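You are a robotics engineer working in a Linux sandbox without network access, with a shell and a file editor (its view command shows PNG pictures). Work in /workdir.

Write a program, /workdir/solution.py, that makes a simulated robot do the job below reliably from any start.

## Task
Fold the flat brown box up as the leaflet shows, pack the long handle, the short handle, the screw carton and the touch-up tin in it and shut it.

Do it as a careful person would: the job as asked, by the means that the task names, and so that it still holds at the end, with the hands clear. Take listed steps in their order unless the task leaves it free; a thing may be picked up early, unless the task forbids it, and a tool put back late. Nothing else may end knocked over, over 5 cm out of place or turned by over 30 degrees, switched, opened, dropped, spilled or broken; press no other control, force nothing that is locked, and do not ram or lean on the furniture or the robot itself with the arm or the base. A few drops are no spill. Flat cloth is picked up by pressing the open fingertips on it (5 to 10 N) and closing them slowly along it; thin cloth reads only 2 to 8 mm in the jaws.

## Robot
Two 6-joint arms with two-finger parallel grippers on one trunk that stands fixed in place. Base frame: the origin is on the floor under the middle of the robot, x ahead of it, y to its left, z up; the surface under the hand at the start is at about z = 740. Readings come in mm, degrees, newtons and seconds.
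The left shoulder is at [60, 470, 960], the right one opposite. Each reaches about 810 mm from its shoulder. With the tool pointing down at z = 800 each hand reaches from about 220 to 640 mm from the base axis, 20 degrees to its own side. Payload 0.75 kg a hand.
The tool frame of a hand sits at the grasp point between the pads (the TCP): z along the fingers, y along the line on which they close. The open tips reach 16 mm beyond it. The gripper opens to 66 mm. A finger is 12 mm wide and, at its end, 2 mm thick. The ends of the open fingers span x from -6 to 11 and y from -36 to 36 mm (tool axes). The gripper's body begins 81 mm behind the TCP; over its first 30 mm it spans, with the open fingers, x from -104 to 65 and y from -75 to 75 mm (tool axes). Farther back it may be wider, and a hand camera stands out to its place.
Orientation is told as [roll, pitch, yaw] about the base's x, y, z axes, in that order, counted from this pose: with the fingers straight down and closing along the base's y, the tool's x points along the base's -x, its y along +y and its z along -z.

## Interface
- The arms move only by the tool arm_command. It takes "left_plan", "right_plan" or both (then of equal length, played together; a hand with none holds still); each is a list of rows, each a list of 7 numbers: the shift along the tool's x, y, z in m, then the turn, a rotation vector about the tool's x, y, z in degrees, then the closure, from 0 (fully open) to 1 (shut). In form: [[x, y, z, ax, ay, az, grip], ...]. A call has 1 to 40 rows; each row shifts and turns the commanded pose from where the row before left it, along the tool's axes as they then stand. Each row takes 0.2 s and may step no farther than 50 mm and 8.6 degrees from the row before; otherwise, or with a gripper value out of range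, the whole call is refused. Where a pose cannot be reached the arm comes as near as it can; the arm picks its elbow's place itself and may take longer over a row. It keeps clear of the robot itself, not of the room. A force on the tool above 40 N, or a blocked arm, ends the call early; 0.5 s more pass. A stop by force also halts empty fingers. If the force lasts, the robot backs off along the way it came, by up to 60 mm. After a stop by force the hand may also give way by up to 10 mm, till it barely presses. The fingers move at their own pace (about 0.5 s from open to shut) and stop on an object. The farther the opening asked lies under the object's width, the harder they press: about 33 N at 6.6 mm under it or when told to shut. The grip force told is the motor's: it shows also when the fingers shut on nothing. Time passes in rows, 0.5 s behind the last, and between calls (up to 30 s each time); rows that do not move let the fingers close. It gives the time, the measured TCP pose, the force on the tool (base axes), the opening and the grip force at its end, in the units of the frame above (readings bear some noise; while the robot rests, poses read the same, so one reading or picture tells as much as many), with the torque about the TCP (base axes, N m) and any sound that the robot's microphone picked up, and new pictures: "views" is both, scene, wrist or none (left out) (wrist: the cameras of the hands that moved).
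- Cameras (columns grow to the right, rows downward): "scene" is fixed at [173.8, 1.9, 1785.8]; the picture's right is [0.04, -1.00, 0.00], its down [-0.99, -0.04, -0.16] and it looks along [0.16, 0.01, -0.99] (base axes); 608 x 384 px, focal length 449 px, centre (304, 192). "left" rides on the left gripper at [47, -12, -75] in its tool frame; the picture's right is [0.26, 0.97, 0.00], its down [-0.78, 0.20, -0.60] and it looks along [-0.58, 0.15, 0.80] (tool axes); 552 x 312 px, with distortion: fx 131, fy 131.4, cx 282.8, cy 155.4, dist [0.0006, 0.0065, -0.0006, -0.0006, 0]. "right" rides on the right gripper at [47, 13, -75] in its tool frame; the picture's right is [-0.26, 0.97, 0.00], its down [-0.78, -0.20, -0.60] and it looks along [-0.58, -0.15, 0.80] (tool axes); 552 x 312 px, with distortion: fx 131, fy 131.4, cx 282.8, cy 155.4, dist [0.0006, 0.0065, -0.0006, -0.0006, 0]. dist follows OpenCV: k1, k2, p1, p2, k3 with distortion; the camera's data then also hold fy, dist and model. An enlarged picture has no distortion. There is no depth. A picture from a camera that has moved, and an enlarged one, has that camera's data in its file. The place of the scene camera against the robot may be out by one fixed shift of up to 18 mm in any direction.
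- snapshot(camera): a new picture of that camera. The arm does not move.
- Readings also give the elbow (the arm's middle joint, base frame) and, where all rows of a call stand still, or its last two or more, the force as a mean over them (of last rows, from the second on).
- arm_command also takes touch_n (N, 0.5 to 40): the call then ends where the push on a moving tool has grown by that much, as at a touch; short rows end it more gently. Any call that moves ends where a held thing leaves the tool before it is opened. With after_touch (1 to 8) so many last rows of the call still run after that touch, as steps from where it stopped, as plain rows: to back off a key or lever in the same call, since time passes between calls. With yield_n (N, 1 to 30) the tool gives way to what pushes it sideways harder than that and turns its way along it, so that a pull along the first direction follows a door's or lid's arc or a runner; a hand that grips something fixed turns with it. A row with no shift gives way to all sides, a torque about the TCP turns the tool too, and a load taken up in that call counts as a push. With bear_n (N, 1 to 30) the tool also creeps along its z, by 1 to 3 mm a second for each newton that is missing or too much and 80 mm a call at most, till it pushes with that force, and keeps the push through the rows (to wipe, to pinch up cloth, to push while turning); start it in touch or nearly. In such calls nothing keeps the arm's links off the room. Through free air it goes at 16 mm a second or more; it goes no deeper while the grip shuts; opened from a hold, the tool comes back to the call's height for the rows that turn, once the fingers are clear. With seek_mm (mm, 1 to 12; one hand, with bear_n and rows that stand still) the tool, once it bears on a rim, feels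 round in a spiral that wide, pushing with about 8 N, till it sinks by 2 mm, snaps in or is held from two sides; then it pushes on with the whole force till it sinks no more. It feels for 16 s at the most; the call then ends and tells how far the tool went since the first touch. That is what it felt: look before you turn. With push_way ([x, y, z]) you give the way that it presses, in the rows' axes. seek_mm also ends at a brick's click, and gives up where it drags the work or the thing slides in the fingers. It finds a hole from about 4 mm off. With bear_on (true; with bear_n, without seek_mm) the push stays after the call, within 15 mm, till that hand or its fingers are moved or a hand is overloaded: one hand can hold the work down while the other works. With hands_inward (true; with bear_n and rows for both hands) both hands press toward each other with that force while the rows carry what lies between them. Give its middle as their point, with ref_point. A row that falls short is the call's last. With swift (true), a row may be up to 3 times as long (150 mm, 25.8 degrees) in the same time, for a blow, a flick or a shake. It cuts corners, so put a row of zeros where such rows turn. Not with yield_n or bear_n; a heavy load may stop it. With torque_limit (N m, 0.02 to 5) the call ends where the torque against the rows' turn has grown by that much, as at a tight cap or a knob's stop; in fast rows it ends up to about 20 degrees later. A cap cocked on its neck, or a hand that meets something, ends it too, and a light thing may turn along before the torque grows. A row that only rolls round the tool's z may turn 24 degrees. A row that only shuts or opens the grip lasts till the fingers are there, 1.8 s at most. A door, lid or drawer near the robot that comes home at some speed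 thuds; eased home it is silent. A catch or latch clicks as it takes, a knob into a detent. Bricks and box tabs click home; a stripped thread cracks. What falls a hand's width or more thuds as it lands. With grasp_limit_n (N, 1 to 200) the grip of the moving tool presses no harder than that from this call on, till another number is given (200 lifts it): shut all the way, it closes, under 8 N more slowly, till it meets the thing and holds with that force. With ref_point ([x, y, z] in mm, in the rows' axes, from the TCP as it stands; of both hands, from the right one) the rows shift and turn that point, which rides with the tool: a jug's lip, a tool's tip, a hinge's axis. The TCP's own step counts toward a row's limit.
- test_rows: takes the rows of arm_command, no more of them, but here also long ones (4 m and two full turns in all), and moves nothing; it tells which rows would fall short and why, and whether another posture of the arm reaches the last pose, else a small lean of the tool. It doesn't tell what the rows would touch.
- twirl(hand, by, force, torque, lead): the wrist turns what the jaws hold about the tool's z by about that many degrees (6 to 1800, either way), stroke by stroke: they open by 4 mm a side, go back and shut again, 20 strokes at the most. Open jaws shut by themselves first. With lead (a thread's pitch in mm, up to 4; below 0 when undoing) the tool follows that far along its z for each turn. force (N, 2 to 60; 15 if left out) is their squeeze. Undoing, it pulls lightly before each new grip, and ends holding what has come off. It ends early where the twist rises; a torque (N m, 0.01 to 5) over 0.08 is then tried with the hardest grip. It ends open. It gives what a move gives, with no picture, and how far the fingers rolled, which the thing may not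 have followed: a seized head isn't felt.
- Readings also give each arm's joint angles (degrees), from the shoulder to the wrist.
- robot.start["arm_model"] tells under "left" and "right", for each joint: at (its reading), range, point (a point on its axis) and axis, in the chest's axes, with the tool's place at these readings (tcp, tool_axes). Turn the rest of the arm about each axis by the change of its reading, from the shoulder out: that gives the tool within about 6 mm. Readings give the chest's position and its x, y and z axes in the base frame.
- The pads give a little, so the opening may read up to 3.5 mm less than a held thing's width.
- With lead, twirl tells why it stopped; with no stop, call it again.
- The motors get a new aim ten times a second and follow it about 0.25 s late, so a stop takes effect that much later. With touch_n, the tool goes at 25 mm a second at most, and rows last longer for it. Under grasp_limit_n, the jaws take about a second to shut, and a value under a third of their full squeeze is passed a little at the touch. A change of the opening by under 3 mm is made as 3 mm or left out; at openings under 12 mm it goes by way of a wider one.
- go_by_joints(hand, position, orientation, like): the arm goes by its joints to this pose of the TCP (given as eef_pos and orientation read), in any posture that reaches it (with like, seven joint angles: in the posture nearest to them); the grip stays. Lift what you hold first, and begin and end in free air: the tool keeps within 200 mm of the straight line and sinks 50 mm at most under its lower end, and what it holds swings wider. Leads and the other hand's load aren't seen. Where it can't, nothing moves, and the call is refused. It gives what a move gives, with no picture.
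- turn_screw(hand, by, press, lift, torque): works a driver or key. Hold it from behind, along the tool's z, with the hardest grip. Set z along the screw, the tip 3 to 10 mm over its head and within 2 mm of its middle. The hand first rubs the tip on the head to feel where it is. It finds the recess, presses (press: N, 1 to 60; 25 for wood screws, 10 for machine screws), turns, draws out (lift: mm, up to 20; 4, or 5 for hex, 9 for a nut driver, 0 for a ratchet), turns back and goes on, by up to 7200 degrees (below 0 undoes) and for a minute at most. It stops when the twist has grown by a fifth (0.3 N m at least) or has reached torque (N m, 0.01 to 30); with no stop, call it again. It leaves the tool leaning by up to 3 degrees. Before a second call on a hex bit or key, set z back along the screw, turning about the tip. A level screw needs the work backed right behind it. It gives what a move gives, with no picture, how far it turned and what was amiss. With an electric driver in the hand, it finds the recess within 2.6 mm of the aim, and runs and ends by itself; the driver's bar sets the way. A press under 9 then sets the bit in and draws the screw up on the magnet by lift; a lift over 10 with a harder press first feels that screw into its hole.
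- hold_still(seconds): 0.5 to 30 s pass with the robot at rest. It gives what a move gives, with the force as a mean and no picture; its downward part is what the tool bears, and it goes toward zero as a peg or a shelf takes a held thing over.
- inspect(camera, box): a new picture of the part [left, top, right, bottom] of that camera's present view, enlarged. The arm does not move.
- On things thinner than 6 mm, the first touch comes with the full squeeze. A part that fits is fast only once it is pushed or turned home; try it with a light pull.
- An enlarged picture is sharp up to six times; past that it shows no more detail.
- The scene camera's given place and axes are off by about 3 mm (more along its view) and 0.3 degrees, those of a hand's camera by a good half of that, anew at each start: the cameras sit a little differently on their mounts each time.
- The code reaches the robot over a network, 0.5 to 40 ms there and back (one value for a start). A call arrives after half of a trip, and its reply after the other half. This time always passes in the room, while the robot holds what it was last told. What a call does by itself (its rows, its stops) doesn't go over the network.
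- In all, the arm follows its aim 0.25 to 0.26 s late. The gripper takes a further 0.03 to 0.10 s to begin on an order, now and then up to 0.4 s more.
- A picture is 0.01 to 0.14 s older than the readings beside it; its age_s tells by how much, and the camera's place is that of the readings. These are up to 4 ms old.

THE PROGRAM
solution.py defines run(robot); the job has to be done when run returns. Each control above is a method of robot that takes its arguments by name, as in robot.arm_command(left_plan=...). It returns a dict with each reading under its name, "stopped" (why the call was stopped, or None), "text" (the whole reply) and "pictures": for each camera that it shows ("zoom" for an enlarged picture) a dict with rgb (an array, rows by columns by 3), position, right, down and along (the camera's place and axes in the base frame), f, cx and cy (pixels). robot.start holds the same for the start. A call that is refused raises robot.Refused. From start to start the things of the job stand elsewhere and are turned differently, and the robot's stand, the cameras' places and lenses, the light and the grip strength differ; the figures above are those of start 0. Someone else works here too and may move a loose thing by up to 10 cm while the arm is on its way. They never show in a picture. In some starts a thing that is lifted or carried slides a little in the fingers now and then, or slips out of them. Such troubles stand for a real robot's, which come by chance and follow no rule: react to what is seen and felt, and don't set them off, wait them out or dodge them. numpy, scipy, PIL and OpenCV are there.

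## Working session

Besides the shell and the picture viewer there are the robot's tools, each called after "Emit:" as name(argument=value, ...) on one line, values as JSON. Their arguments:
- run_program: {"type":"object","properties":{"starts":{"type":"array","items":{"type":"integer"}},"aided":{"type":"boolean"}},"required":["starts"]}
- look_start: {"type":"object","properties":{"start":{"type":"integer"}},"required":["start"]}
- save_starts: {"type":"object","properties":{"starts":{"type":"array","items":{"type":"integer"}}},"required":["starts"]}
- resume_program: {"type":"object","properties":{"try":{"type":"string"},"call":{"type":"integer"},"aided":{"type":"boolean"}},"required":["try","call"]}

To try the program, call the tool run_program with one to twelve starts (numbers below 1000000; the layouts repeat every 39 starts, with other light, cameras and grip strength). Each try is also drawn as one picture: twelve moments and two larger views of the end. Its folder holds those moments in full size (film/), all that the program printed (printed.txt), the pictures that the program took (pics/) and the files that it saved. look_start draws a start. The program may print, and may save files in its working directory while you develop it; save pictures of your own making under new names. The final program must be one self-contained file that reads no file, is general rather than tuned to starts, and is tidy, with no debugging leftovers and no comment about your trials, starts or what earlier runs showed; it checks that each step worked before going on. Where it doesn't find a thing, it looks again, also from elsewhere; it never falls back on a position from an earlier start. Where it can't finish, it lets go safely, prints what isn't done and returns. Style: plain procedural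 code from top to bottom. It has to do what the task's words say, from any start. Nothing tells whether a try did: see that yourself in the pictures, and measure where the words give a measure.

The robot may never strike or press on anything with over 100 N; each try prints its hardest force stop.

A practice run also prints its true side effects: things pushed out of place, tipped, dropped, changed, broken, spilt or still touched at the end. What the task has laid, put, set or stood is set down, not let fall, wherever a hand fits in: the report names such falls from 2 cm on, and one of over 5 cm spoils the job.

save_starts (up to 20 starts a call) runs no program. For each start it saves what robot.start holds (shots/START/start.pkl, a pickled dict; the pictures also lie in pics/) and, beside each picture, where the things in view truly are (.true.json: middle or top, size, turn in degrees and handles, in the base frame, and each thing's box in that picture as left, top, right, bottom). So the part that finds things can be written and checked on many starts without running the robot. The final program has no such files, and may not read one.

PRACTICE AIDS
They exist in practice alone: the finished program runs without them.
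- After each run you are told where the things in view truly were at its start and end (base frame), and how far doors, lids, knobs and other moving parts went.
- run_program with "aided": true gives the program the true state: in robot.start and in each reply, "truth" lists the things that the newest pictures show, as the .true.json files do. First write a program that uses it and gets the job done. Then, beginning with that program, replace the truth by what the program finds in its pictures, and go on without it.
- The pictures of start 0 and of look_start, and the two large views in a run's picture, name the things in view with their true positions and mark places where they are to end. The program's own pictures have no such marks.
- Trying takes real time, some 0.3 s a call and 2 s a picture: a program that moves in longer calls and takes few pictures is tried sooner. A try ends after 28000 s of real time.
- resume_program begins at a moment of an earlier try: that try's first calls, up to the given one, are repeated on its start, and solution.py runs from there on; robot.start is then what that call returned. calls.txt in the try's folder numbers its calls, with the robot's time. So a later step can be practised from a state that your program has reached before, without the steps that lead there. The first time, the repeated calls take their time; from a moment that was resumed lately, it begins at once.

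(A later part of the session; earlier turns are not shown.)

```bash
cd /workdir && ls && wc -l src/*.py dev/harness.py
```

```text
dev
pics
runs
shots
solution.py
src
start0
  120 src/a_base.py
  214 src/b_arms.py
  444 src/c_see.py
  213 src/d_parts.py
  355 src/e_fold.py
  111 src/f_run.py
  105 dev/harness.py
 1562 total
```

```bash
cd /workdir && cat src/a_base.py src/b_arms.py
```

```text
"""Fold the flat mailer box, pack the two handles, the screw carton and the tin in it, and shut it.

Lengths are in mm, angles in degrees, forces in N. The box frame has its origin on the table under the
middle of the box's floor; u runs across the box, away from the robot, and v along it, toward the lid.

The card springs back by nearly half of any fold and is too thin to pinch off the table. So a panel is
first creased by holding it down and tipping the rest of the box up, and then folded well past its angle.
"""
import cv2
import numpy as np
from scipy.ndimage import map_coordinates
from scipy.optimize import least_squares

TABLE = 740.0
SIDE = {'left': 1, 'right': -1}
END = {-1: 'near', 1: 'far'}

state = {}      # the robot, its last reply, the scene camera's pose and what is known of the table
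arms = {}       # for each hand: its calibration, its aim and the pose last commanded
box = {}        # the box's place (x, y, yaw) and the angles of its panels
parts = {}      # the places (x, y, yaw) of the parts that are not packed yet


class Trouble(Exception):
    """A move or a step did not go as planned."""


# ---------------------------------------------------------------- geometry

def rot(x=0.0, y=0.0, z=0.0):
    """The rotation with this rotation vector."""
    return cv2.Rodrigues(np.radians(np.array([x, y, z], float)))[0]


def rotvec(rotation):
    return np.degrees(cv2.Rodrigues(np.ascontiguousarray(rotation))[0].ravel())


def cos_sin(angle):
    return np.cos(np.radians(angle)), np.sin(np.radians(angle))


def placed(place, points):
    """Points of a thing that lies on the table at place (x, y, yaw), in the base frame."""
    return np.asarray(points, float) @ rot(z=place[2]).T + [place[0], place[1], TABLE]


def relative(place, points):
    """The reverse of placed."""
    return (np.asarray(points, float) - [place[0], place[1], TABLE]) @ rot(z=place[2])


def prism(outline, height):
    return np.array([(x, y, z) for z in (0, height) for x, y in outline], float)


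def rectangle(x0, x1, y0, y1):
    return [(x0, y0), (x1, y0), (x1, y1), (x0, y1)]


# ---------------------------------------------------------------- the box and the parts

def cut_blank():
    """For each panel: its parent, a point on its hinge, the hinge's axis, and its shape as it lies flat."""
    panels = {}
    for name, parent, axis, (u0, v0), (u1, v1) in (
            ('floor', None, 0, (101.5, -91.5), (101.5, 91.5)),
            ('front wall', 'floor', -1, (102, -91.5), (102, -139.5)),
            ('wall top', 'front wall', -1, (98.3, -139.5), (98.3, -145.8)),
            ('inner wall', 'wall top', -1, (98.3, -145.8), (95.5, -191.8)),
            ('back wall', 'floor', 1, (101, 91.5), (101, 139.5)),
            ('lid', 'back wall', 1, (97, 139.5), (97, 311.7)),
            ('flap', 'lid', 1, (91.3, 311.7), (80.3, 350.7))):
        panels[name] = (parent, (0, v0, 1.5), (axis, 0, 0), prism([(-u0, v0), (u0, v0), (u1, v1), (-u1, v1)], 3))
    for s, end in END.items():
        for name, parent, hinge, axis, outline in (
                ('side', 'floor', (101.5, 0), (0, -s, 0), rectangle(101.5, 148.7, -88.5, 88.5)),
                ('front ear', end + ' side', (0, -88.5), (-1, 0, 0),
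                 [(104, -147.6), (136.7, -147.6), (146.7, -127.5), (146.7, -88.5), (104, -88.5)]),
                ('back ear', end + ' side', (0, 88.5), (1, 0, 0),
                 [(104, 88.5), (146.7, 88.5), (146.7, 123), (136.7, 143), (104, 143)]),
                ('wing', 'lid', (97, 0), (0, -s, 0),
                 [(97, 145.5), (104, 147), (113, 152.5), (121.5, 162), (129.5, 175), (136.3, 189), (136.3, 289),
                  (97, 304.5)])):
            panels[f'{end} {name}'] = (parent, (s * hinge[0], hinge[1], 1.5), axis,
                                       prism([(s * u, v) for u, v in outline], 3))
    return panels


def handle(length, slot):
    end = length / 2
    blocks = [rectangle(-end, end, 4, 20), rectangle(-end, 16 - end, -20, 4), rectangle(end - 16, end, -20, 4)]
    return dict(solids=[prism(block, 16) for block in blocks], squeeze=25, slot=slot,
                grips=[(x, 12, turn, 16) for x in (0, -14, 14) for turn in (0, 180)])


PANELS = cut_blank()

# A grip is (x, y, turn of the jaws, width) in the part's frame; a slot is (u, v) in the box.
PARTS = {
    'long handle': handle(144, (0, 53)),
    'short handle': handle(96, (-36, 2)),
    'screw carton': dict(solids=[prism(rectangle(-28, 28, -17, 17), 20)], squeeze=10, slot=(-10, -43),
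                         grips=[(0, 0, 0, 34), (0, 0, 180, 34), (0, 0, 90, 56), (0, 0, -90, 56)]),
    'touch-up tin': dict(solids=[prism([18 * np.array(cos_sin(a)) for a in range(0, 360, 20)], 22)], squeeze=15,
                         slot=(55, 0), grips=[(0, 0, turn, 36) for turn in range(0, 360, 30)])}


def box_solids(angles):
    """The panels in the box frame, folded to these angles."""
    frames = {None: (np.eye(3), np.zeros(3))}
    solids = []
    for name, (parent, hinge, axis, shape) in PANELS.items():
        turn = rot(*np.multiply(axis, angles[name]))
        rotation, shift = frames[parent]
        frames[name] = rotation @ turn, rotation @ (hinge - turn @ hinge) + shift
        solids.append(shape @ frames[name][0].T + frames[name][1])
    return solids


# ---------------------------------------------------------------- the arms

DOWN = np.diag([-1.0, 1.0, -1.0])
FLANGE = rot(y=-90) @ DOWN
UPPER_ARM = np.array([59.55, 0, 300])
FOREARM, HAND = 300.0, 199.7
LOWEST = np.array([-174, -103, 3, -174, -104, -174])
HIGHEST = np.array([174, 69, 177, 174, 125, 174])
STIFFNESS = np.array([130, 180, 350, 80, 200, 20.0])    # N m per radian


def shoulder(hand):
    return np.array([60, 470 * SIDE[hand], 960.0])


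def forward(hand, joints):
    """The TCP's position and rotation for six joint angles."""
    s = -SIDE[hand]
    waist = rot(z=s * joints[0])
    forearm = waist @ rot(y=joints[1] + joints[2] - 90)
    tool = forearm @ rot(x=s * joints[3]) @ rot(y=joints[4]) @ rot(x=s * joints[5]) @ FLANGE
    return shoulder(hand) + waist @ rot(y=joints[1]) @ UPPER_ARM + FOREARM * forearm[:, 0] + HAND * tool[:, 2], tool


def inverse(hand, position, rotation):
    """The joint angles for a pose, elbow up, or None if it is too far."""
    s = -SIDE[hand]
    wrist = position - HAND * rotation[:, 2] - shoulder(hand)
    upper, span = np.linalg.norm(UPPER_ARM), np.linalg.norm(wrist)
    if not 60 < span < upper + FOREARM - 1:
        return None
    waist, rise = np.degrees([np.arctan2(wrist[1], wrist[0]), np.arcsin(wrist[2] / span)])
    at_shoulder = np.degrees(np.arccos((upper ** 2 + span ** 2 - FOREARM ** 2) / (2 * upper * span)))
    pitch = np.degrees(np.arccos((FOREARM ** 2 + span ** 2 - upper ** 2) / (2 * FOREARM * span))) - rise
    lift = np.degrees(np.arctan2(UPPER_ARM[2], UPPER_ARM[0])) - rise - at_shoulder
    rest = (rot(z=waist) @ rot(y=pitch)).T @ rotation @ FLANGE.T
    roll, bend, twist = np.degrees([np.arctan2(rest[1, 0], -rest[2, 0]), np.arccos(np.clip(rest[0, 0], -1, 1)),
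                                    np.arctan2(rest[0, 1], rest[0, 2])])
    return np.array([s * waist, lift, pitch + 90 - lift, s * roll, bend, s * twist])


def joints_for(hand, position, rotation):
    """What the motors have to read for the tool to be truly at this pose, or None if they cannot."""
    joints = inverse(hand, position, rotation)
    if joints is None:
        return None
    joints = joints - arms[hand]['offsets']
    return joints if (joints > LOWEST).all() and (joints < HIGHEST).all() else None


def read_joints(hand):
    reply = state['reply']
    roll, pitch, yaw = reply[hand + '_orientation']
    return inverse(hand, np.array(reply[hand + '_eef_pos']), rot(z=yaw) @ rot(y=pitch) @ rot(x=roll) @ DOWN)


def true_pose(hand, joints):
    return forward(hand, joints + arms[hand]['offsets'])


def aim(hand):
    return true_pose(hand, arms[hand]['joints'])


def gap_of(hand):
    return state['reply'][hand + '_finger_gap']


def lag_of(hand):
    """How far the tool is from its aim, in the box's axes."""
    return (true_pose(hand, read_joints(hand))[0] - aim(hand)[0]) @ rot(z=box['place'][2])


def play_and_sag(joints):
    """By how much each soft joint trails its command, from friction and from the arm's weight."""
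    (c, s), forearm = cos_sin(joints[1]), cos_sin(joints[1] + joints[2])[1]
    tool = forward('right', np.r_[0, joints[1:]])[1][0, 2]
    load = (UPPER_ARM[0] * c + UPPER_ARM[2] * s + 180 * forearm + 50 * tool) / 400
    return np.array([.19, .48 + .7 * load, .45, .2, .22, .2]), np.array([-.09, -1.5 * load, -.2, .28, -.23, -.08])


def next_row(hand, joints, gap, push):
    """The row that brings the soft arm to these joint angles and makes it press with the force push."""
    arm = arms[hand]
    play, sag = play_and_sag(joints)
    strain = np.zeros(6)
    if push.any():
        here = forward(hand, joints)[0]
        levers = np.array([forward(hand, joints + .01 * unit)[0] - here for unit in np.eye(6)]) / np.radians(10)
        strain = np.degrees(levers @ push / STIFFNESS)
    lead = np.clip(arm['lead'] + 3 * (joints - arm['joints']) + 1.5 * (strain - arm['strain']), -play, play)
    position, rotation = forward(hand, joints + strain + lead + sag)
    start, axes = arm['command']
    shift, turn = (position - start) @ axes, rotvec(axes.T @ rotation)
    share = 1 / max(1, np.linalg.norm(shift) / 49, np.linalg.norm(turn) / 8.5)
    arm.update(joints=joints, gap=gap, push=push, strain=strain, lead=lead,
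               command=(start + axes @ shift * share, axes @ rot(*turn * share)))
    return [float(x) for x in (*shift * share / 1000, *turn * share, np.clip(1 - gap / 66, 0, 1))]


def come_to_rest(hand, joints, command):
    arms[hand].update(joints=joints, command=command, lead=np.zeros(6), strain=np.zeros(6), push=np.zeros(3))


def lay_track(ways, step, turn):
    """Cut the hands' ways into rows of (joints, gap, push); a hand whose way is shorter waits at its end."""
    last = {hand: (*aim(hand), arms[hand]['gap'], arms[hand]['push']) for hand in ways}
    track = []
    for i in range(max(len(way) for way in ways.values())):
        goal = {hand: way[min(i, len(way) - 1)] for hand, way in ways.items()}
        ends, count = {}, 1
        for hand in ways:
            ends[hand] = [inverse(hand, *point[:2]) for point in (last[hand], goal[hand])]
            if ends[hand][1] is None:
                raise Trouble(f'the {hand} hand cannot reach that far')
            angle = np.linalg.norm(rotvec(last[hand][1].T @ goal[hand][1]))
            twist = abs(ends[hand][1][5] - ends[hand][0][5])
            count = max(count, np.linalg.norm(goal[hand][0] - last[hand][0]) / step,
                        (angle if twist < 170 else twist + 60) / turn,
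                        np.linalg.norm(goal[hand][3] - last[hand][3]) / 5 - .999)
        for share in np.linspace(0, 1, int(np.ceil(count)) + 1)[1:]:
            track.append({})
            for hand in ways:
                position, gap, push = (last[hand][k] + (goal[hand][k] - last[hand][k]) * share for k in (0, 2, 3))
                rotation = forward(hand, ends[hand][0] + (ends[hand][1] - ends[hand][0]) * share)[1]
                joints = joints_for(hand, position, rotation)
                if joints is None:
                    raise Trouble(f'the {hand} hand cannot go that way')
                track[-1][hand] = joints, gap, push
        last = goal
    return track


def go(left=(), right=(), step=25, turn=6, rubbing=False, **options):
    """Lead the hands through their waypoints (position, rotation, gap, push).

    With rubbing, card is meant to slide through the jaws, so a stop for a thing leaving the tool is passed over.
    """
    ways = {hand: way for hand, way in (('left', left), ('right', right)) if way}
    track = lay_track(ways, step, turn)
    while track:
        rows = {hand + '_plan': [next_row(hand, *point[hand]) for point in track[:40]] for hand in ways}
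        reply = state['reply'] = state['robot'].arm_command(**rows, **options)
        stop, done = reply['stopped'], 40
        if stop or 'out of reach' in reply['text']:
            state['adrift'] = True
            for hand in SIDE:
                joints = read_joints(hand)
                come_to_rest(hand, joints, forward(hand, joints + play_and_sag(joints)[1]))
            if not (rubbing and stop and 'held thing' in stop):
                raise Trouble(stop or 'a pose was out of reach')
            done = min(max(1, int(stop.split()[3]) - 1), max(1, len(track) - 1))
        state['clicks'] += str(reply.get('heard')).count('click')
        track = track[done:]


def swing(hand, position, rotation):
    """Go to a pose in free air by the joints, which also makes the commanded pose known exactly."""
    joints = joints_for(hand, position, rotation)
    position, rotation = forward(hand, joints)
    turned = rotation @ DOWN
    angles = np.degrees([np.arctan2(turned[2, 1], turned[2, 2]), -np.arcsin(turned[2, 0]),
                         np.arctan2(turned[1, 0], turned[0, 0])])
    state['reply'] = state['robot'].go_by_joints(hand=hand, position=position.tolist(), orientation=angles.tolist(),
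                                                 like=np.insert(joints, 2, 0).tolist())
    come_to_rest(hand, joints, (position, rotation))


def waypoint(point, rotation, finger=0, gap=0, push=(0, 0, 0), place=None):
    """The waypoint that puts a fingertip's lowest corner at a point; all is given in the frame of the box (or place).

    finger is 1 or -1 for the pad on that side of the tool's y, 0 for the middle between the pads.
    """
    place = box['place'] if place is None else place
    axes = rot(z=place[2])
    corner = [np.interp(rotation[2, 0], [-.05, .05], [8, -2]), finger * gap / 2, 16]
    return placed(place, point - rotation @ corner), axes @ rotation, gap, axes @ push


def across(hand, point, tilt=0, lean=25, finger=0, gap=0, push=(0, 0, 0)):
    """A waypoint with the jaws closing along u. The hand tilts toward +u and leans toward its own shoulder."""
    s = SIDE[hand]
    while True:
        goal = waypoint(point, rot(y=tilt) @ rot(x=-s * lean) @ rot(z=-s * 90) @ DOWN, s * finger, gap, push)
        if np.linalg.norm(goal[0] - HAND * goal[1][:, 2] - shoulder(hand)) < 585 or lean > 55:
            return goal
        lean += 1


def along(point, tilt=0, finger=0, gap=0, push=(0, 0, 0)):
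    """A waypoint with the jaws closing along v. The hand tilts toward +v."""
    rotation = rot(x=-tilt) @ DOWN
    return waypoint(point, rotation, finger, gap, push)


def stay(hand, gap=None, push=(0, 0, 0), rise=0):
    """A waypoint at the hand's present aim, or above it."""
    position, rotation = aim(hand)
    return position + [0, 0, rise], rotation, arms[hand]['gap'] if gap is None else gap, rot(z=box['place'][2]) @ push


def let_go():
    """After trouble: loosen whatever is held and take the hands straight up."""
    for rise in (0, 30, 30, 40):
        for hand in SIDE:
            holding = state['reply'][hand + '_grasp_force'] > 3 and gap_of(hand) > 1
            gap = min(66, gap_of(hand) + 20) if holding else arms[hand]['gap']
            if aim(hand)[0][2] < TABLE + 230:
                try:
                    go(**{hand: [stay(hand, gap, rise=rise)] * 2}, step=10, rubbing=True, grasp_limit_n=200)
                except Trouble as trouble:
                    print(f'While letting go: {trouble}')
```

```bash
cd /workdir && cat src/c_see.py
```

```text
# ---------------------------------------------------------------- pictures as maps of the table

CORNER = np.array([100, -540])      # maps have 1 mm cells, with x along the columns and y along the rows
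GRID = np.dstack([*np.meshgrid(np.arange(100, 800), np.arange(-540, 720)), np.full((1260, 700), TABLE)])


def project(picture, rotation, eye, points):
    """Pixels and depths of points, for a camera with these axes at eye."""
    seen = (points - eye) @ rotation
    depth = seen[..., 2]
    a, b = seen[..., 0] / np.maximum(depth, 1), seen[..., 1] / np.maximum(depth, 1)
    if picture.get('dist') is not None:
        k1, k2, p1, p2, k3 = picture['dist']
        square = a * a + b * b
        swell = 1 + square * (k1 + square * (k2 + square * k3))
        a, b = (a * swell + 2 * p1 * a * b + p2 * (square + 2 * a * a),
                b * swell + p1 * (square + 2 * b * b) + 2 * p2 * a * b)
    column, row = a * picture['f'] + picture['cx'], b * picture.get('fy', picture['f']) + picture['cy']
    return np.stack([column, row], -1), depth


def told_pose(picture):
    return rot(*rotvec(np.array([picture[axis] for axis in ('right', 'down', 'along')]).T)), np.array(picture['position'])


def camera_pose(camera):
    """The axes and the position of a camera as it stands now."""
    if camera == 'scene':
        return state['scene']
    position, rotation = true_pose(camera, read_joints(camera))
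    return rotation @ arms[camera]['camera axes'], position + rotation @ arms[camera]['camera']


def close_up(camera, points, pose=None):
    """An enlarged picture of the part of a camera's view that holds these points."""
    lens = state['robot'].start['pictures'][camera]
    height, width = lens['rgb'].shape[:2]
    pixels = project(lens, *(pose or camera_pose(camera)), points)[0]
    low = np.clip(pixels.min(0), 0, [width - 60, height - 40])
    high = np.clip(pixels.max(0), low + [60, 40], [width, height])
    return state['robot'].inspect(camera=camera, box=[int(x) for x in (*low, *high)])['pictures']['zoom']


def warmth_and_light(rgb):
    """Warmth is about 0.25 for card and brass, 0.08 for white, grey and black, and 0 for the blue table."""
    light = rgb.sum(-1)
    warmth = (rgb[..., 0] - rgb[..., 2]) / (light + 15)
    bluish = (warmth < 0) & (light > 120)
    return warmth - (np.median(warmth[bluish]) if bluish.mean() > .02 else -.06), light


def disc(size):
    return cv2.getStructuringElement(cv2.MORPH_ELLIPSE, (size, size))


def grown(mask, by):
    return cv2.distanceTransform((~mask).astype(np.uint8), cv2.DIST_L2, 3) <= by


def shrunk(mask, by):
    return ~grown(~mask, by)


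def map_of(picture, rotation, eye):
    """A picture laid onto the table, as evidence for card, for pale things and for any thing (+) or bare table (-)."""
    pixels, depth = project(picture, rotation, eye, GRID)
    pixels = np.where(depth[..., None] > 20, np.clip(pixels - .5, -9, 9999), -9).astype(np.float32)
    rgb = cv2.GaussianBlur(picture['rgb'].astype(np.float32), (0, 0), .8)
    warmth, light = warmth_and_light(cv2.remap(rgb, pixels, None, cv2.INTER_LINEAR))
    distance = np.linalg.norm(GRID - eye, axis=2)
    weight = np.clip(picture['f'] * (eye[2] - TABLE) / distance ** 2, 0, 1) * np.clip((light - 60) / 50, 0, 1)
    blue = (warmth < .04) & (light > 90)
    share = cv2.blur(blue.astype(np.float32), (91, 91))
    usual = (cv2.blur(light * blue, (91, 91)) + .02 * np.median(light[blue] if blue.any() else 250)) / (share + .02)
    pale = np.clip((light / usual - 1.35) / .2, -1, 1)
    grey = grown(shrunk(~blue & (warmth < .16), 2.5), 4)
    card = np.clip((warmth - .13) / .07, -1, 1) * ~grey
    white = shrunk(grown(shrunk((pale > 0) & (warmth < .16), 1), 8), 7)
    thing = np.where(white, 1, np.maximum(card, pale * (pale > 0) - (pale <= 0)))
    maps = dict(card=card, thing=thing, pale=np.where(white, 1, -abs(card)))
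    return dict({key: (value * weight).astype(np.float32) for key, value in maps.items()},
                eye=eye, blue=blue & ~white, white=white)


def view(camera, points):
    """Take a close-up of these points and lay it onto the table."""
    return map_of(close_up(camera, points), *camera_pose(camera))


def silhouette(solids, eye, border=0):
    """What these solids hide of the table from eye, as a mask and the window of the map that it belongs to."""
    outlines = []
    for solid in solids:
        stretch = (eye[2] - TABLE) / np.maximum(eye[2] - solid[:, 2:], 40)
        outlines.append(eye[:2] + (solid[:, :2] - eye[:2]) * stretch - CORNER)
    corners, size = np.vstack(outlines), np.array(GRID.shape[1::-1])
    low = np.clip(corners.min(0) - border - 1, 0, size - 1).astype(int)
    high = np.clip(corners.max(0) + border + 2, low + 1, size).astype(int)
    mask = np.zeros((high - low)[::-1], np.uint8)
    for outline in outlines:
        cv2.fillConvexPoly(mask, cv2.convexHull(((outline - low) * 16).astype(np.int32)), 1, shift=4)
    return mask, np.s_[low[1]:high[1], low[0]:high[0]]


def footprint(solids, margin, eye=(0, 0, 1e6)):
    """The silhouette of these solids with a margin round it, as a mask of the whole map."""
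    mask, window = silhouette(solids, np.array(eye), margin)
    whole = np.zeros(GRID.shape[:2], bool)
    whole[window] = grown(mask > 0, margin)
    return whole


def covered(solids, views, key):
    """All the evidence that the solids' silhouettes cover."""
    total = 0
    for seen in views:
        mask, window = silhouette(solids, seen['eye'])
        total += cv2.mean(seen[key][window], mask)[0] * cv2.countNonZero(mask)
    return total


def agreement(solids, views, key):
    """From 1 for an outline that lies on the edges in the views, down to 0 for one that is not seen there."""
    support = seen_at_all = length = 0
    for seen in views:
        mask, window = silhouette(solids, seen['eye'], 9)
        inside = mask > 0
        for sign, band in ((1, shrunk(inside, 1.5) & ~shrunk(inside, 7)), (-1, grown(inside, 8) & ~grown(inside, 2.5))):
            support += sign * seen[key][window][band].sum()
            seen_at_all += abs(seen[key][window][band]).sum()
            length += band.sum() / len(views)
    return support / max(seen_at_all, .1 * length, 1)


def climb(score, values, steps, halvings=4):
    """Improve the values one at a time, in ever finer steps."""
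    values, steps = np.array(values, float), np.array(steps, float)
    best = score(values)
    for _ in range(halvings + 1):
        for _ in range(8):
            before = best
            for step in np.diag(steps):
                for sign in (1, -1):
                    while (trial := score(values + sign * step)) > best:
                        best, values = trial, values + sign * step
            if best == before:
                break
        steps /= 2
    return values


def merged(views, key, height):
    """The views' evidence as one map, for things at this height over the table."""
    total, weight = np.zeros(GRID.shape[:2], np.float32), 1e-6
    for seen in views:
        scale = 1 - height / (seen['eye'][2] - TABLE)
        shift = (seen['eye'][:2] - CORNER) * (1 - scale)
        layer = cv2.warpAffine(seen[key], np.array([[scale, 0, shift[0]], [0, scale, shift[1]]]), GRID.shape[1::-1])
        total, weight = total + layer, weight + abs(layer)
    return total / np.maximum(weight, .1)


def search(solids, inner, outer, allowed, yaws, cell):
    """The allowed place where the solids' footprint best covers one map and stands out from another; and how well."""
    inner, outer, allowed = (cv2.resize(layer.astype(np.float32), None, fx=1 / cell, fy=1 / cell,
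                                        interpolation=cv2.INTER_AREA) for layer in (inner, outer, allowed))
    reach = int((np.linalg.norm(np.vstack(solids)[:, :2], axis=1).max() + 16) / cell)
    best, place = -9, None
    for yaw in yaws:
        stamp = np.zeros((2 * reach + 1,) * 2, np.uint8)
        for solid in solids:
            outline = (solid @ rot(z=yaw).T)[:, :2] / cell + reach
            cv2.fillConvexPoly(stamp, cv2.convexHull((outline * 16).astype(np.int32)), 1, shift=4)
        ring = grown(stamp > 0, 14 / cell) & ~grown(stamp > 0, 5 / cell)
        score = (cv2.filter2D(inner, -1, stamp / stamp.sum(), borderType=cv2.BORDER_CONSTANT)
                 - cv2.filter2D(outer, -1, ring / ring.sum(), borderType=cv2.BORDER_CONSTANT)) / 2
        _, top, _, spot = cv2.minMaxLoc(np.where(allowed > .5, score, -2))
        if top > best:
            best, place = top, np.array([*(CORNER + (np.array(spot) + .5) * cell - .5), yaw])
    return place, best


# ---------------------------------------------------------------- finding the box

def box_at(place, angles):
    return [placed(place, solid) for solid in box_solids(angles)]


def fit_box(views, place, free=(), changed=()):
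    """The box's place and angles that best explain the views. Free panels may be a little off, changed ones anywhere."""
    believed = np.array([box['angles'][name] for name in free])

    def score(values):
        doubt = np.minimum(((values[3:] - believed) / 10) ** 2, 9).sum() + np.maximum(-values[3:], 0).sum()
        angles = dict(box['angles'], **dict(zip(free, values[3:])))
        return covered(box_at(values[:3], angles), views, 'card') - 12 * doubt

    values = np.r_[climb(lambda moved: score(np.r_[moved, believed]), place, [4, 4, 1], 1), believed]
    for name in changed:
        unit = np.eye(len(values))[3 + free.index(name)]
        values = max([values] + [values + unit * (angle - values @ unit) for angle in range(0, 150, 6)], key=score)
    values = climb(score, values, [2, 2, .6] + [6] * len(free), 3)
    angles = dict(box['angles'], **dict(zip(free, values[3:])))
    return values[:3], angles, agreement(box_at(values[:3], angles), views, 'card')


def search_box(views, allowed):
    card = merged(views, 'card', 0)
    return search(box_solids(box['angles']), card, card, allowed, range(-180, 180, 3), 4)[0]


def table_corners(x0, x1, y0, y1):
    return placed((0, 0, 0), prism(rectangle(x0, x1, y0, y1), 30))


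def viewpoint(hand, x, y, height, lean):
    """A waypoint for looking down from this height over the table, toward the other hand's side."""
    s = SIDE[hand]
    return waypoint([x, y, height], rot(x=-s * lean) @ rot(z=-s * 90) @ DOWN, gap=66, place=(0, 0, 0))


def find_blank():
    """Find the flat box anywhere on the table, with more cameras from more sides if need be."""
    views = []
    for y, lean in ((None, 0), (330, 10), (150, 25)):
        if y is not None:
            go(left=[viewpoint('left', 380, y, 300, lean)] * 2)
            views.append(view('left', table_corners(110, 680, -220, 700)))
        views.append(view('scene', table_corners(110, 680, -220, 700)))
        place, _, sure = fit_box(views, search_box(views, GRID[..., 0] < 620))
        if sure > .6:
            box['place'] = place
            return
    raise Trouble('the flat box was not found')


def stand_back(farther=0):
    """Take both hands to where their cameras look down at the box from its two ends."""
    x, y = np.clip(box['place'][:2], [350, -90], [410, 230])
    goals = {'left': viewpoint('left', x, y + 230 + farther, 220, 30),
             'right': viewpoint('right', x, min(y, 100) - 170 - farther, 220, 36)}
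    try:
        go(*[[goal] for goal in goals.values()], turn=8)
    except Trouble:
        let_go()
        state['adrift'] = True
    if state['adrift']:
        for hand, goal in goals.items():
            swing(hand, *goal[:2])
        go(*[[goal] for goal in goals.values()])
        state['adrift'] = False


def look_at_box(*changed):
    """Measure where the box is and how its panels stand; changed names the panels that were just worked on."""
    free = [name for name in PANELS if name in changed or box['angles'][name] > 3]
    for farther, margin in ((0, 45), (70, 150), (140, 150)):
        stand_back(farther)
        corners = np.vstack(box_at(box['place'], box['angles']))
        around = np.vstack([corners + [dx, dy, 0] for dx in (-margin, margin) for dy in (-margin, margin)])
        views = [view(camera, around) for camera in ('scene', 'left', 'right')]
        place = box['place']
        if farther:
            place = search_box(views, np.linalg.norm(GRID[..., :2] - place[:2], axis=2) < 160)
        place, angles, sure = fit_box(views, place, free, changed)
        if sure > .75:
            box.update(place=place, angles=angles, views=views)
            return
    raise Trouble('the box was not found again')


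# ---------------------------------------------------------------- calibrating hands and cameras on the flat box

def blank_marks():
    """Marks (point, normal, tangent) on the flat box's outer edge and on its dark slits."""
    flat = footprint(box_at((450, 0, 0), dict.fromkeys(PANELS, 0)), 0)
    edge = []
    for name, (*_, shape) in PANELS.items():
        outline = shape[len(shape) // 2:]
        for start, end in zip(outline, np.roll(outline, -1, 0)):
            length = np.linalg.norm(end - start)
            normal = np.cross(end - start, [0, 0, 1]) / length
            normal *= np.sign(normal @ (start - outline.mean(0)))
            for point in np.linspace(start, end, 2 * max(1, int(length / 4)) + 1)[1::2]:
                column, row = np.round((point + 5 * normal)[:2] + [450, 0] - CORNER).astype(int)
                if not flat[row, column] and not (name == 'inner wall' and 35 < abs(point[0]) < 76):
                    edge.append((point, normal, (end - start) / length))
    slits = [((s * u, -84.75, 2.2), (0, 1, 0), (1, 0, 0)) for s in END for u in range(40, 72, 3)]
    slits += [((s * 102.5, v, 2.5), (1, 0, 0), (0, 1, 0)) for s in END for v in range(96, 136, 4)]
    return np.array(edge), np.array(slits)


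EDGE, SLITS = blank_marks()


def profiles(picture, rotation, eye, marks, layers, reach):
    """For the marks in view: which they are, their pixels, their normals there and the layers sampled along these."""
    points, normals, tangents = marks.transpose(1, 0, 2)
    pixels, depth = project(picture, rotation, eye, points)
    tangent = project(picture, rotation, eye, points + tangents)[0] - pixels
    normal = tangent[:, ::-1] * [1, -1] / (np.linalg.norm(tangent, axis=1, keepdims=True) + 1e-9)
    normal *= np.sign(((project(picture, rotation, eye, points + normals)[0] - pixels) * normal).sum(1, keepdims=True))
    shown = (depth > 20) & (pixels > 4).all(1) & (pixels < np.array(layers[0].shape[::-1]) - 4).all(1)
    spots = pixels[shown, None] + np.arange(-reach, reach + .1, .5)[:, None] * normal[shown, None] - .5
    samples = [map_coordinates(layer, [spots[..., 1], spots[..., 0]], order=1, mode='nearest') for layer in layers]
    return points[shown], pixels[shown], normal[shown], *samples


def peaks(response, least):
    """For each row of half-pixel samples: how far its peak lies from the middle, and whether it is a clear one."""
    rows, top = np.arange(len(response)), response.argmax(1)
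    inner = np.clip(top, 1, response.shape[1] - 2)
    before, at, after = (response[rows, inner + k] for k in (-1, 0, 1))
    offset = (inner - (response.shape[1] - 1) / 2) / 2 + (before - after) / np.minimum(before - 2 * at + after, -1e-6) / 4
    return offset[:, None], (at > least) & (top == inner)


def locate_camera(picture, rotation, eye, reaches, loose=5):
    """Refine a camera's pose in the box frame on the flat box's edges. Gives the pose and its spread, or None."""
    layers = warmth_and_light(cv2.GaussianBlur(picture['rgb'].astype(np.float32), (0, 0), .7))
    change = np.zeros(6)
    for reach in reaches:
        pose = rot(*change[3:]) @ rotation, eye + change[:3]
        marks = EDGE.copy()
        marks[((pose[1] - EDGE[:, 0]) * EDGE[:, 1]).sum(1) > 0, 0, 2] = .5     # an edge that faces the camera shows its foot
        points, pixels, normals, warmth, light = profiles(picture, *pose, marks, layers, reach + 3)
        plausible = (warmth[:, :-12] > .17) & (warmth[:, 12:] < .07) & (light[:, 12:] > 100)
        offset, clear = peaks((warmth[:, 4:-8] - warmth[:, 8:-4]) * plausible, .05)
        found = [(points[clear], (pixels + offset * normals)[clear], normals[clear])]
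        if reach <= 6:
            points, pixels, normals, warmth, light = profiles(picture, *pose, SLITS, layers, 8)
            beside = np.minimum(light[:, :1], light[:, -1:])
            dark = np.maximum(.85 * beside - light, 0)
            clear = (warmth[:, 0] > .17) & (warmth[:, -1] > .17) & (dark > .15 * beside).any(1)
            offset = dark @ np.arange(-8, 8.1, .5)[:, None] / (dark.sum(1, keepdims=True) + 1e-6)
            found.append((points[clear], (pixels + offset * normals)[clear], normals[clear]))
        points, targets, normals = (np.vstack(column) for column in zip(*found))
        if len(points) < 15:
            return None

        def misfit(values):
            pixels = project(picture, rot(*values[3:]) @ rotation, eye + values[:3], points)[0]
            soft = max(.4, reach / 8)
            return np.r_[soft * np.arcsinh(((pixels - targets) * normals).sum(1) / soft), values[:3] / 30, values[3:] / loose]

        fit = least_squares(misfit, change, max_nfev=20)
        change = fit.x
    if (abs(fit.fun) < .7).sum() < 70:
        return None
    return rot(*change[3:]) @ rotation, eye + change[:3], np.sqrt(np.diag(np.linalg.inv(fit.jac.T @ fit.jac)))


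def locate_mount(hand):
    """Find where a hand's camera truly sits from the edges of the open fingertips in its picture."""
    arm, marks = arms[hand], []
    for s in (-1, 1):
        y = s * gap_of(hand) / 2
        for start, direction, normal, spots in (((-2, y, 16), (1, 0, 0), (0, 0, 1), np.linspace(1.5, 8.2, 8)),
                                                ((-2, y, 16), (-.141, 0, -1), (-1, -s, 0), np.linspace(3, 30, 14)),
                                                ((7.7, y + s * 3.16, 16), (.205, s * .431, -1), (1, s, 0),
                                                 np.linspace(3, 30, 14))):
            marks += [(start + spot * np.array(direction), normal, direction) for spot in spots]
    marks, axes, told = np.array(marks), arm['camera axes'], arm['camera']
    picture = close_up(hand, np.array([(x, y, 16) for x in (-22, 42) for y in (-55, 55)]), (axes, told))
    light = cv2.GaussianBlur(picture['rgb'].max(2).astype(np.float32), (0, 0), 1)
    for reach in (20, 10, 5, 3):
        points, pixels, normals, samples = profiles(picture, axes, arm['camera'], marks, [light], reach + 2)
        offset, clear = peaks(samples[:, 4:] - samples[:, :-4], 10)

        def misfit(eye):
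            off = project(picture, axes, eye, points)[0] - pixels - offset * normals
            return np.r_[(off * normals).sum(1)[clear], (eye - told) / 10]

        arm['camera'] = least_squares(misfit, arm['camera'], loss='cauchy', f_scale=reach / 5).x
    arm['mount'] = arm['camera']


def photograph_blank(hand, middle, higher):
    """Pictures of the flat box from many postures of the wrist, each with the joints' readings."""
    s, shots = SIDE[hand], []
    for dx, dy, z, yaw, outward, sideways in ((0, 60, 130, 45, 10, 0), (20, 0, 90, -10, 25, 10), (0, 30, 90, 90, 20, 25),
                                              (30, 40, 80, 140, 25, 20), (-30, 20, 100, 100, 20, -25),
                                              (-20, -30, 70, 60, 33, 0), (-30, 80, 140, 0, -5, 5)):
        position = np.array([middle[0] + dx, middle[1] + s * dy, TABLE + z + higher])
        bearing = np.degrees(np.arctan2(*(position - shoulder(hand))[1::-1]))
        rotation = rot(z=bearing) @ rot(s * sideways, -outward) @ rot(z=-s * yaw - bearing) @ DOWN
        go(**{hand: [(position, rotation, 66, np.zeros(3))] * 2}, turn=8, views='wrist')
        shots.append((hand, read_joints(hand), state['reply']['pictures'][hand]))
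        if 'mount' not in arms[hand] and len(shots) == 6:
            locate_mount(hand)
    go(**{hand: [stay(hand, rise=60), viewpoint(hand, 330, s * 380, 230, 0)]}, turn=8)
    return shots


def calibrate(higher=0):
    """Find the joints' offsets, the cameras' true poses and the flat box's place, so that all pictures agree."""
    go(**{hand: [viewpoint(hand, 330, s * 380, 230, 0)] for hand, s in SIDE.items()})
    x, y = np.clip(box['place'][0], 340, 420), box['place'][1]
    shots = photograph_blank('left', (x, max(y, 10)), higher) + photograph_blank('right', (x - 20, np.clip(y - 70, -60, 30)), higher)
    start = np.r_[box['place'], *[np.r_[arms[hand]['offsets'], arms[hand]['camera']] for hand in SIDE]]
    prior = np.r_[box['place'], *[np.r_[np.zeros(6), arms[hand]['mount']] for hand in SIDE]]
    spread = np.array([20, 20, 3] + ([1.5, 1.5, 1.5, 3, 3, 3] + [.5] * 3) * 2)

    def camera_in_box(values, hand, joints):
        own = values[3:12] if hand == 'left' else values[12:]
        position, rotation = forward(hand, joints + own[:6])
        return (rot(z=-values[2]) @ rotation @ arms[hand]['camera axes'],
                relative(values[:3], position + rotation @ own[6:]))

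    def misfit(values):
        terms = [(values - prior) / spread]
        for hand, joints, (rotation, eye, loose) in located:
            axes, position = camera_in_box(values, hand, joints)
            terms += [(position - eye) / (.3 + loose[:3].max() / 2), rotvec(axes @ rotation.T) / (.1 + loose[3:].max() / 2)]
        return np.concatenate(terms)

    for reaches in ((28, 18, 10, 6, 4, 3), (12, 6, 4, 3), (6, 4, 3)):
        located = [(hand, joints, locate_camera(picture, *camera_in_box(start, hand, joints), reaches))
                   for hand, joints, picture in shots]
        located = [shot for shot in located if shot[2]]
        fit = least_squares(misfit, start, loss='cauchy', f_scale=1.5)
        start = fit.x
    good = [hand for (hand, *_), off in zip(located, fit.fun[21:].reshape(-1, 6)) if abs(off).max() < 4]
    if min(good.count(hand) for hand in SIDE) < 3:
        return False
    box['place'] = fit.x[:3]
    for hand, own in zip(SIDE, fit.x[3:].reshape(2, 9)):
        arms[hand].update(offsets=own[:6], camera=own[6:])
    calibrate_scene()
    return True


def calibrate_scene():
    """Correct the scene camera's pose, so that it sees the flat box where the hands' cameras do."""
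    place = box['place']
    rotation, eye = told_pose(state['robot'].start['pictures']['scene'])
    picture = close_up('scene', placed(place, prism(rectangle(-185, 185, -230, 390), 0)))
    seen = [map_of(picture, rotation, eye)]
    flat = box_at(place, box['angles'])
    eye = eye - [*climb(lambda shift: covered([solid + [*shift, 0] for solid in flat], seen, 'card'), [0, 0], [8, 8]), 0]
    pose = locate_camera(picture, rot(z=-place[2]) @ rotation, relative(place, eye), (10, 6, 4, 3), loose=.2)
    state['scene'] = (rot(z=place[2]) @ pose[0], placed(place, pose[1])) if pose else (rotation, eye)
```

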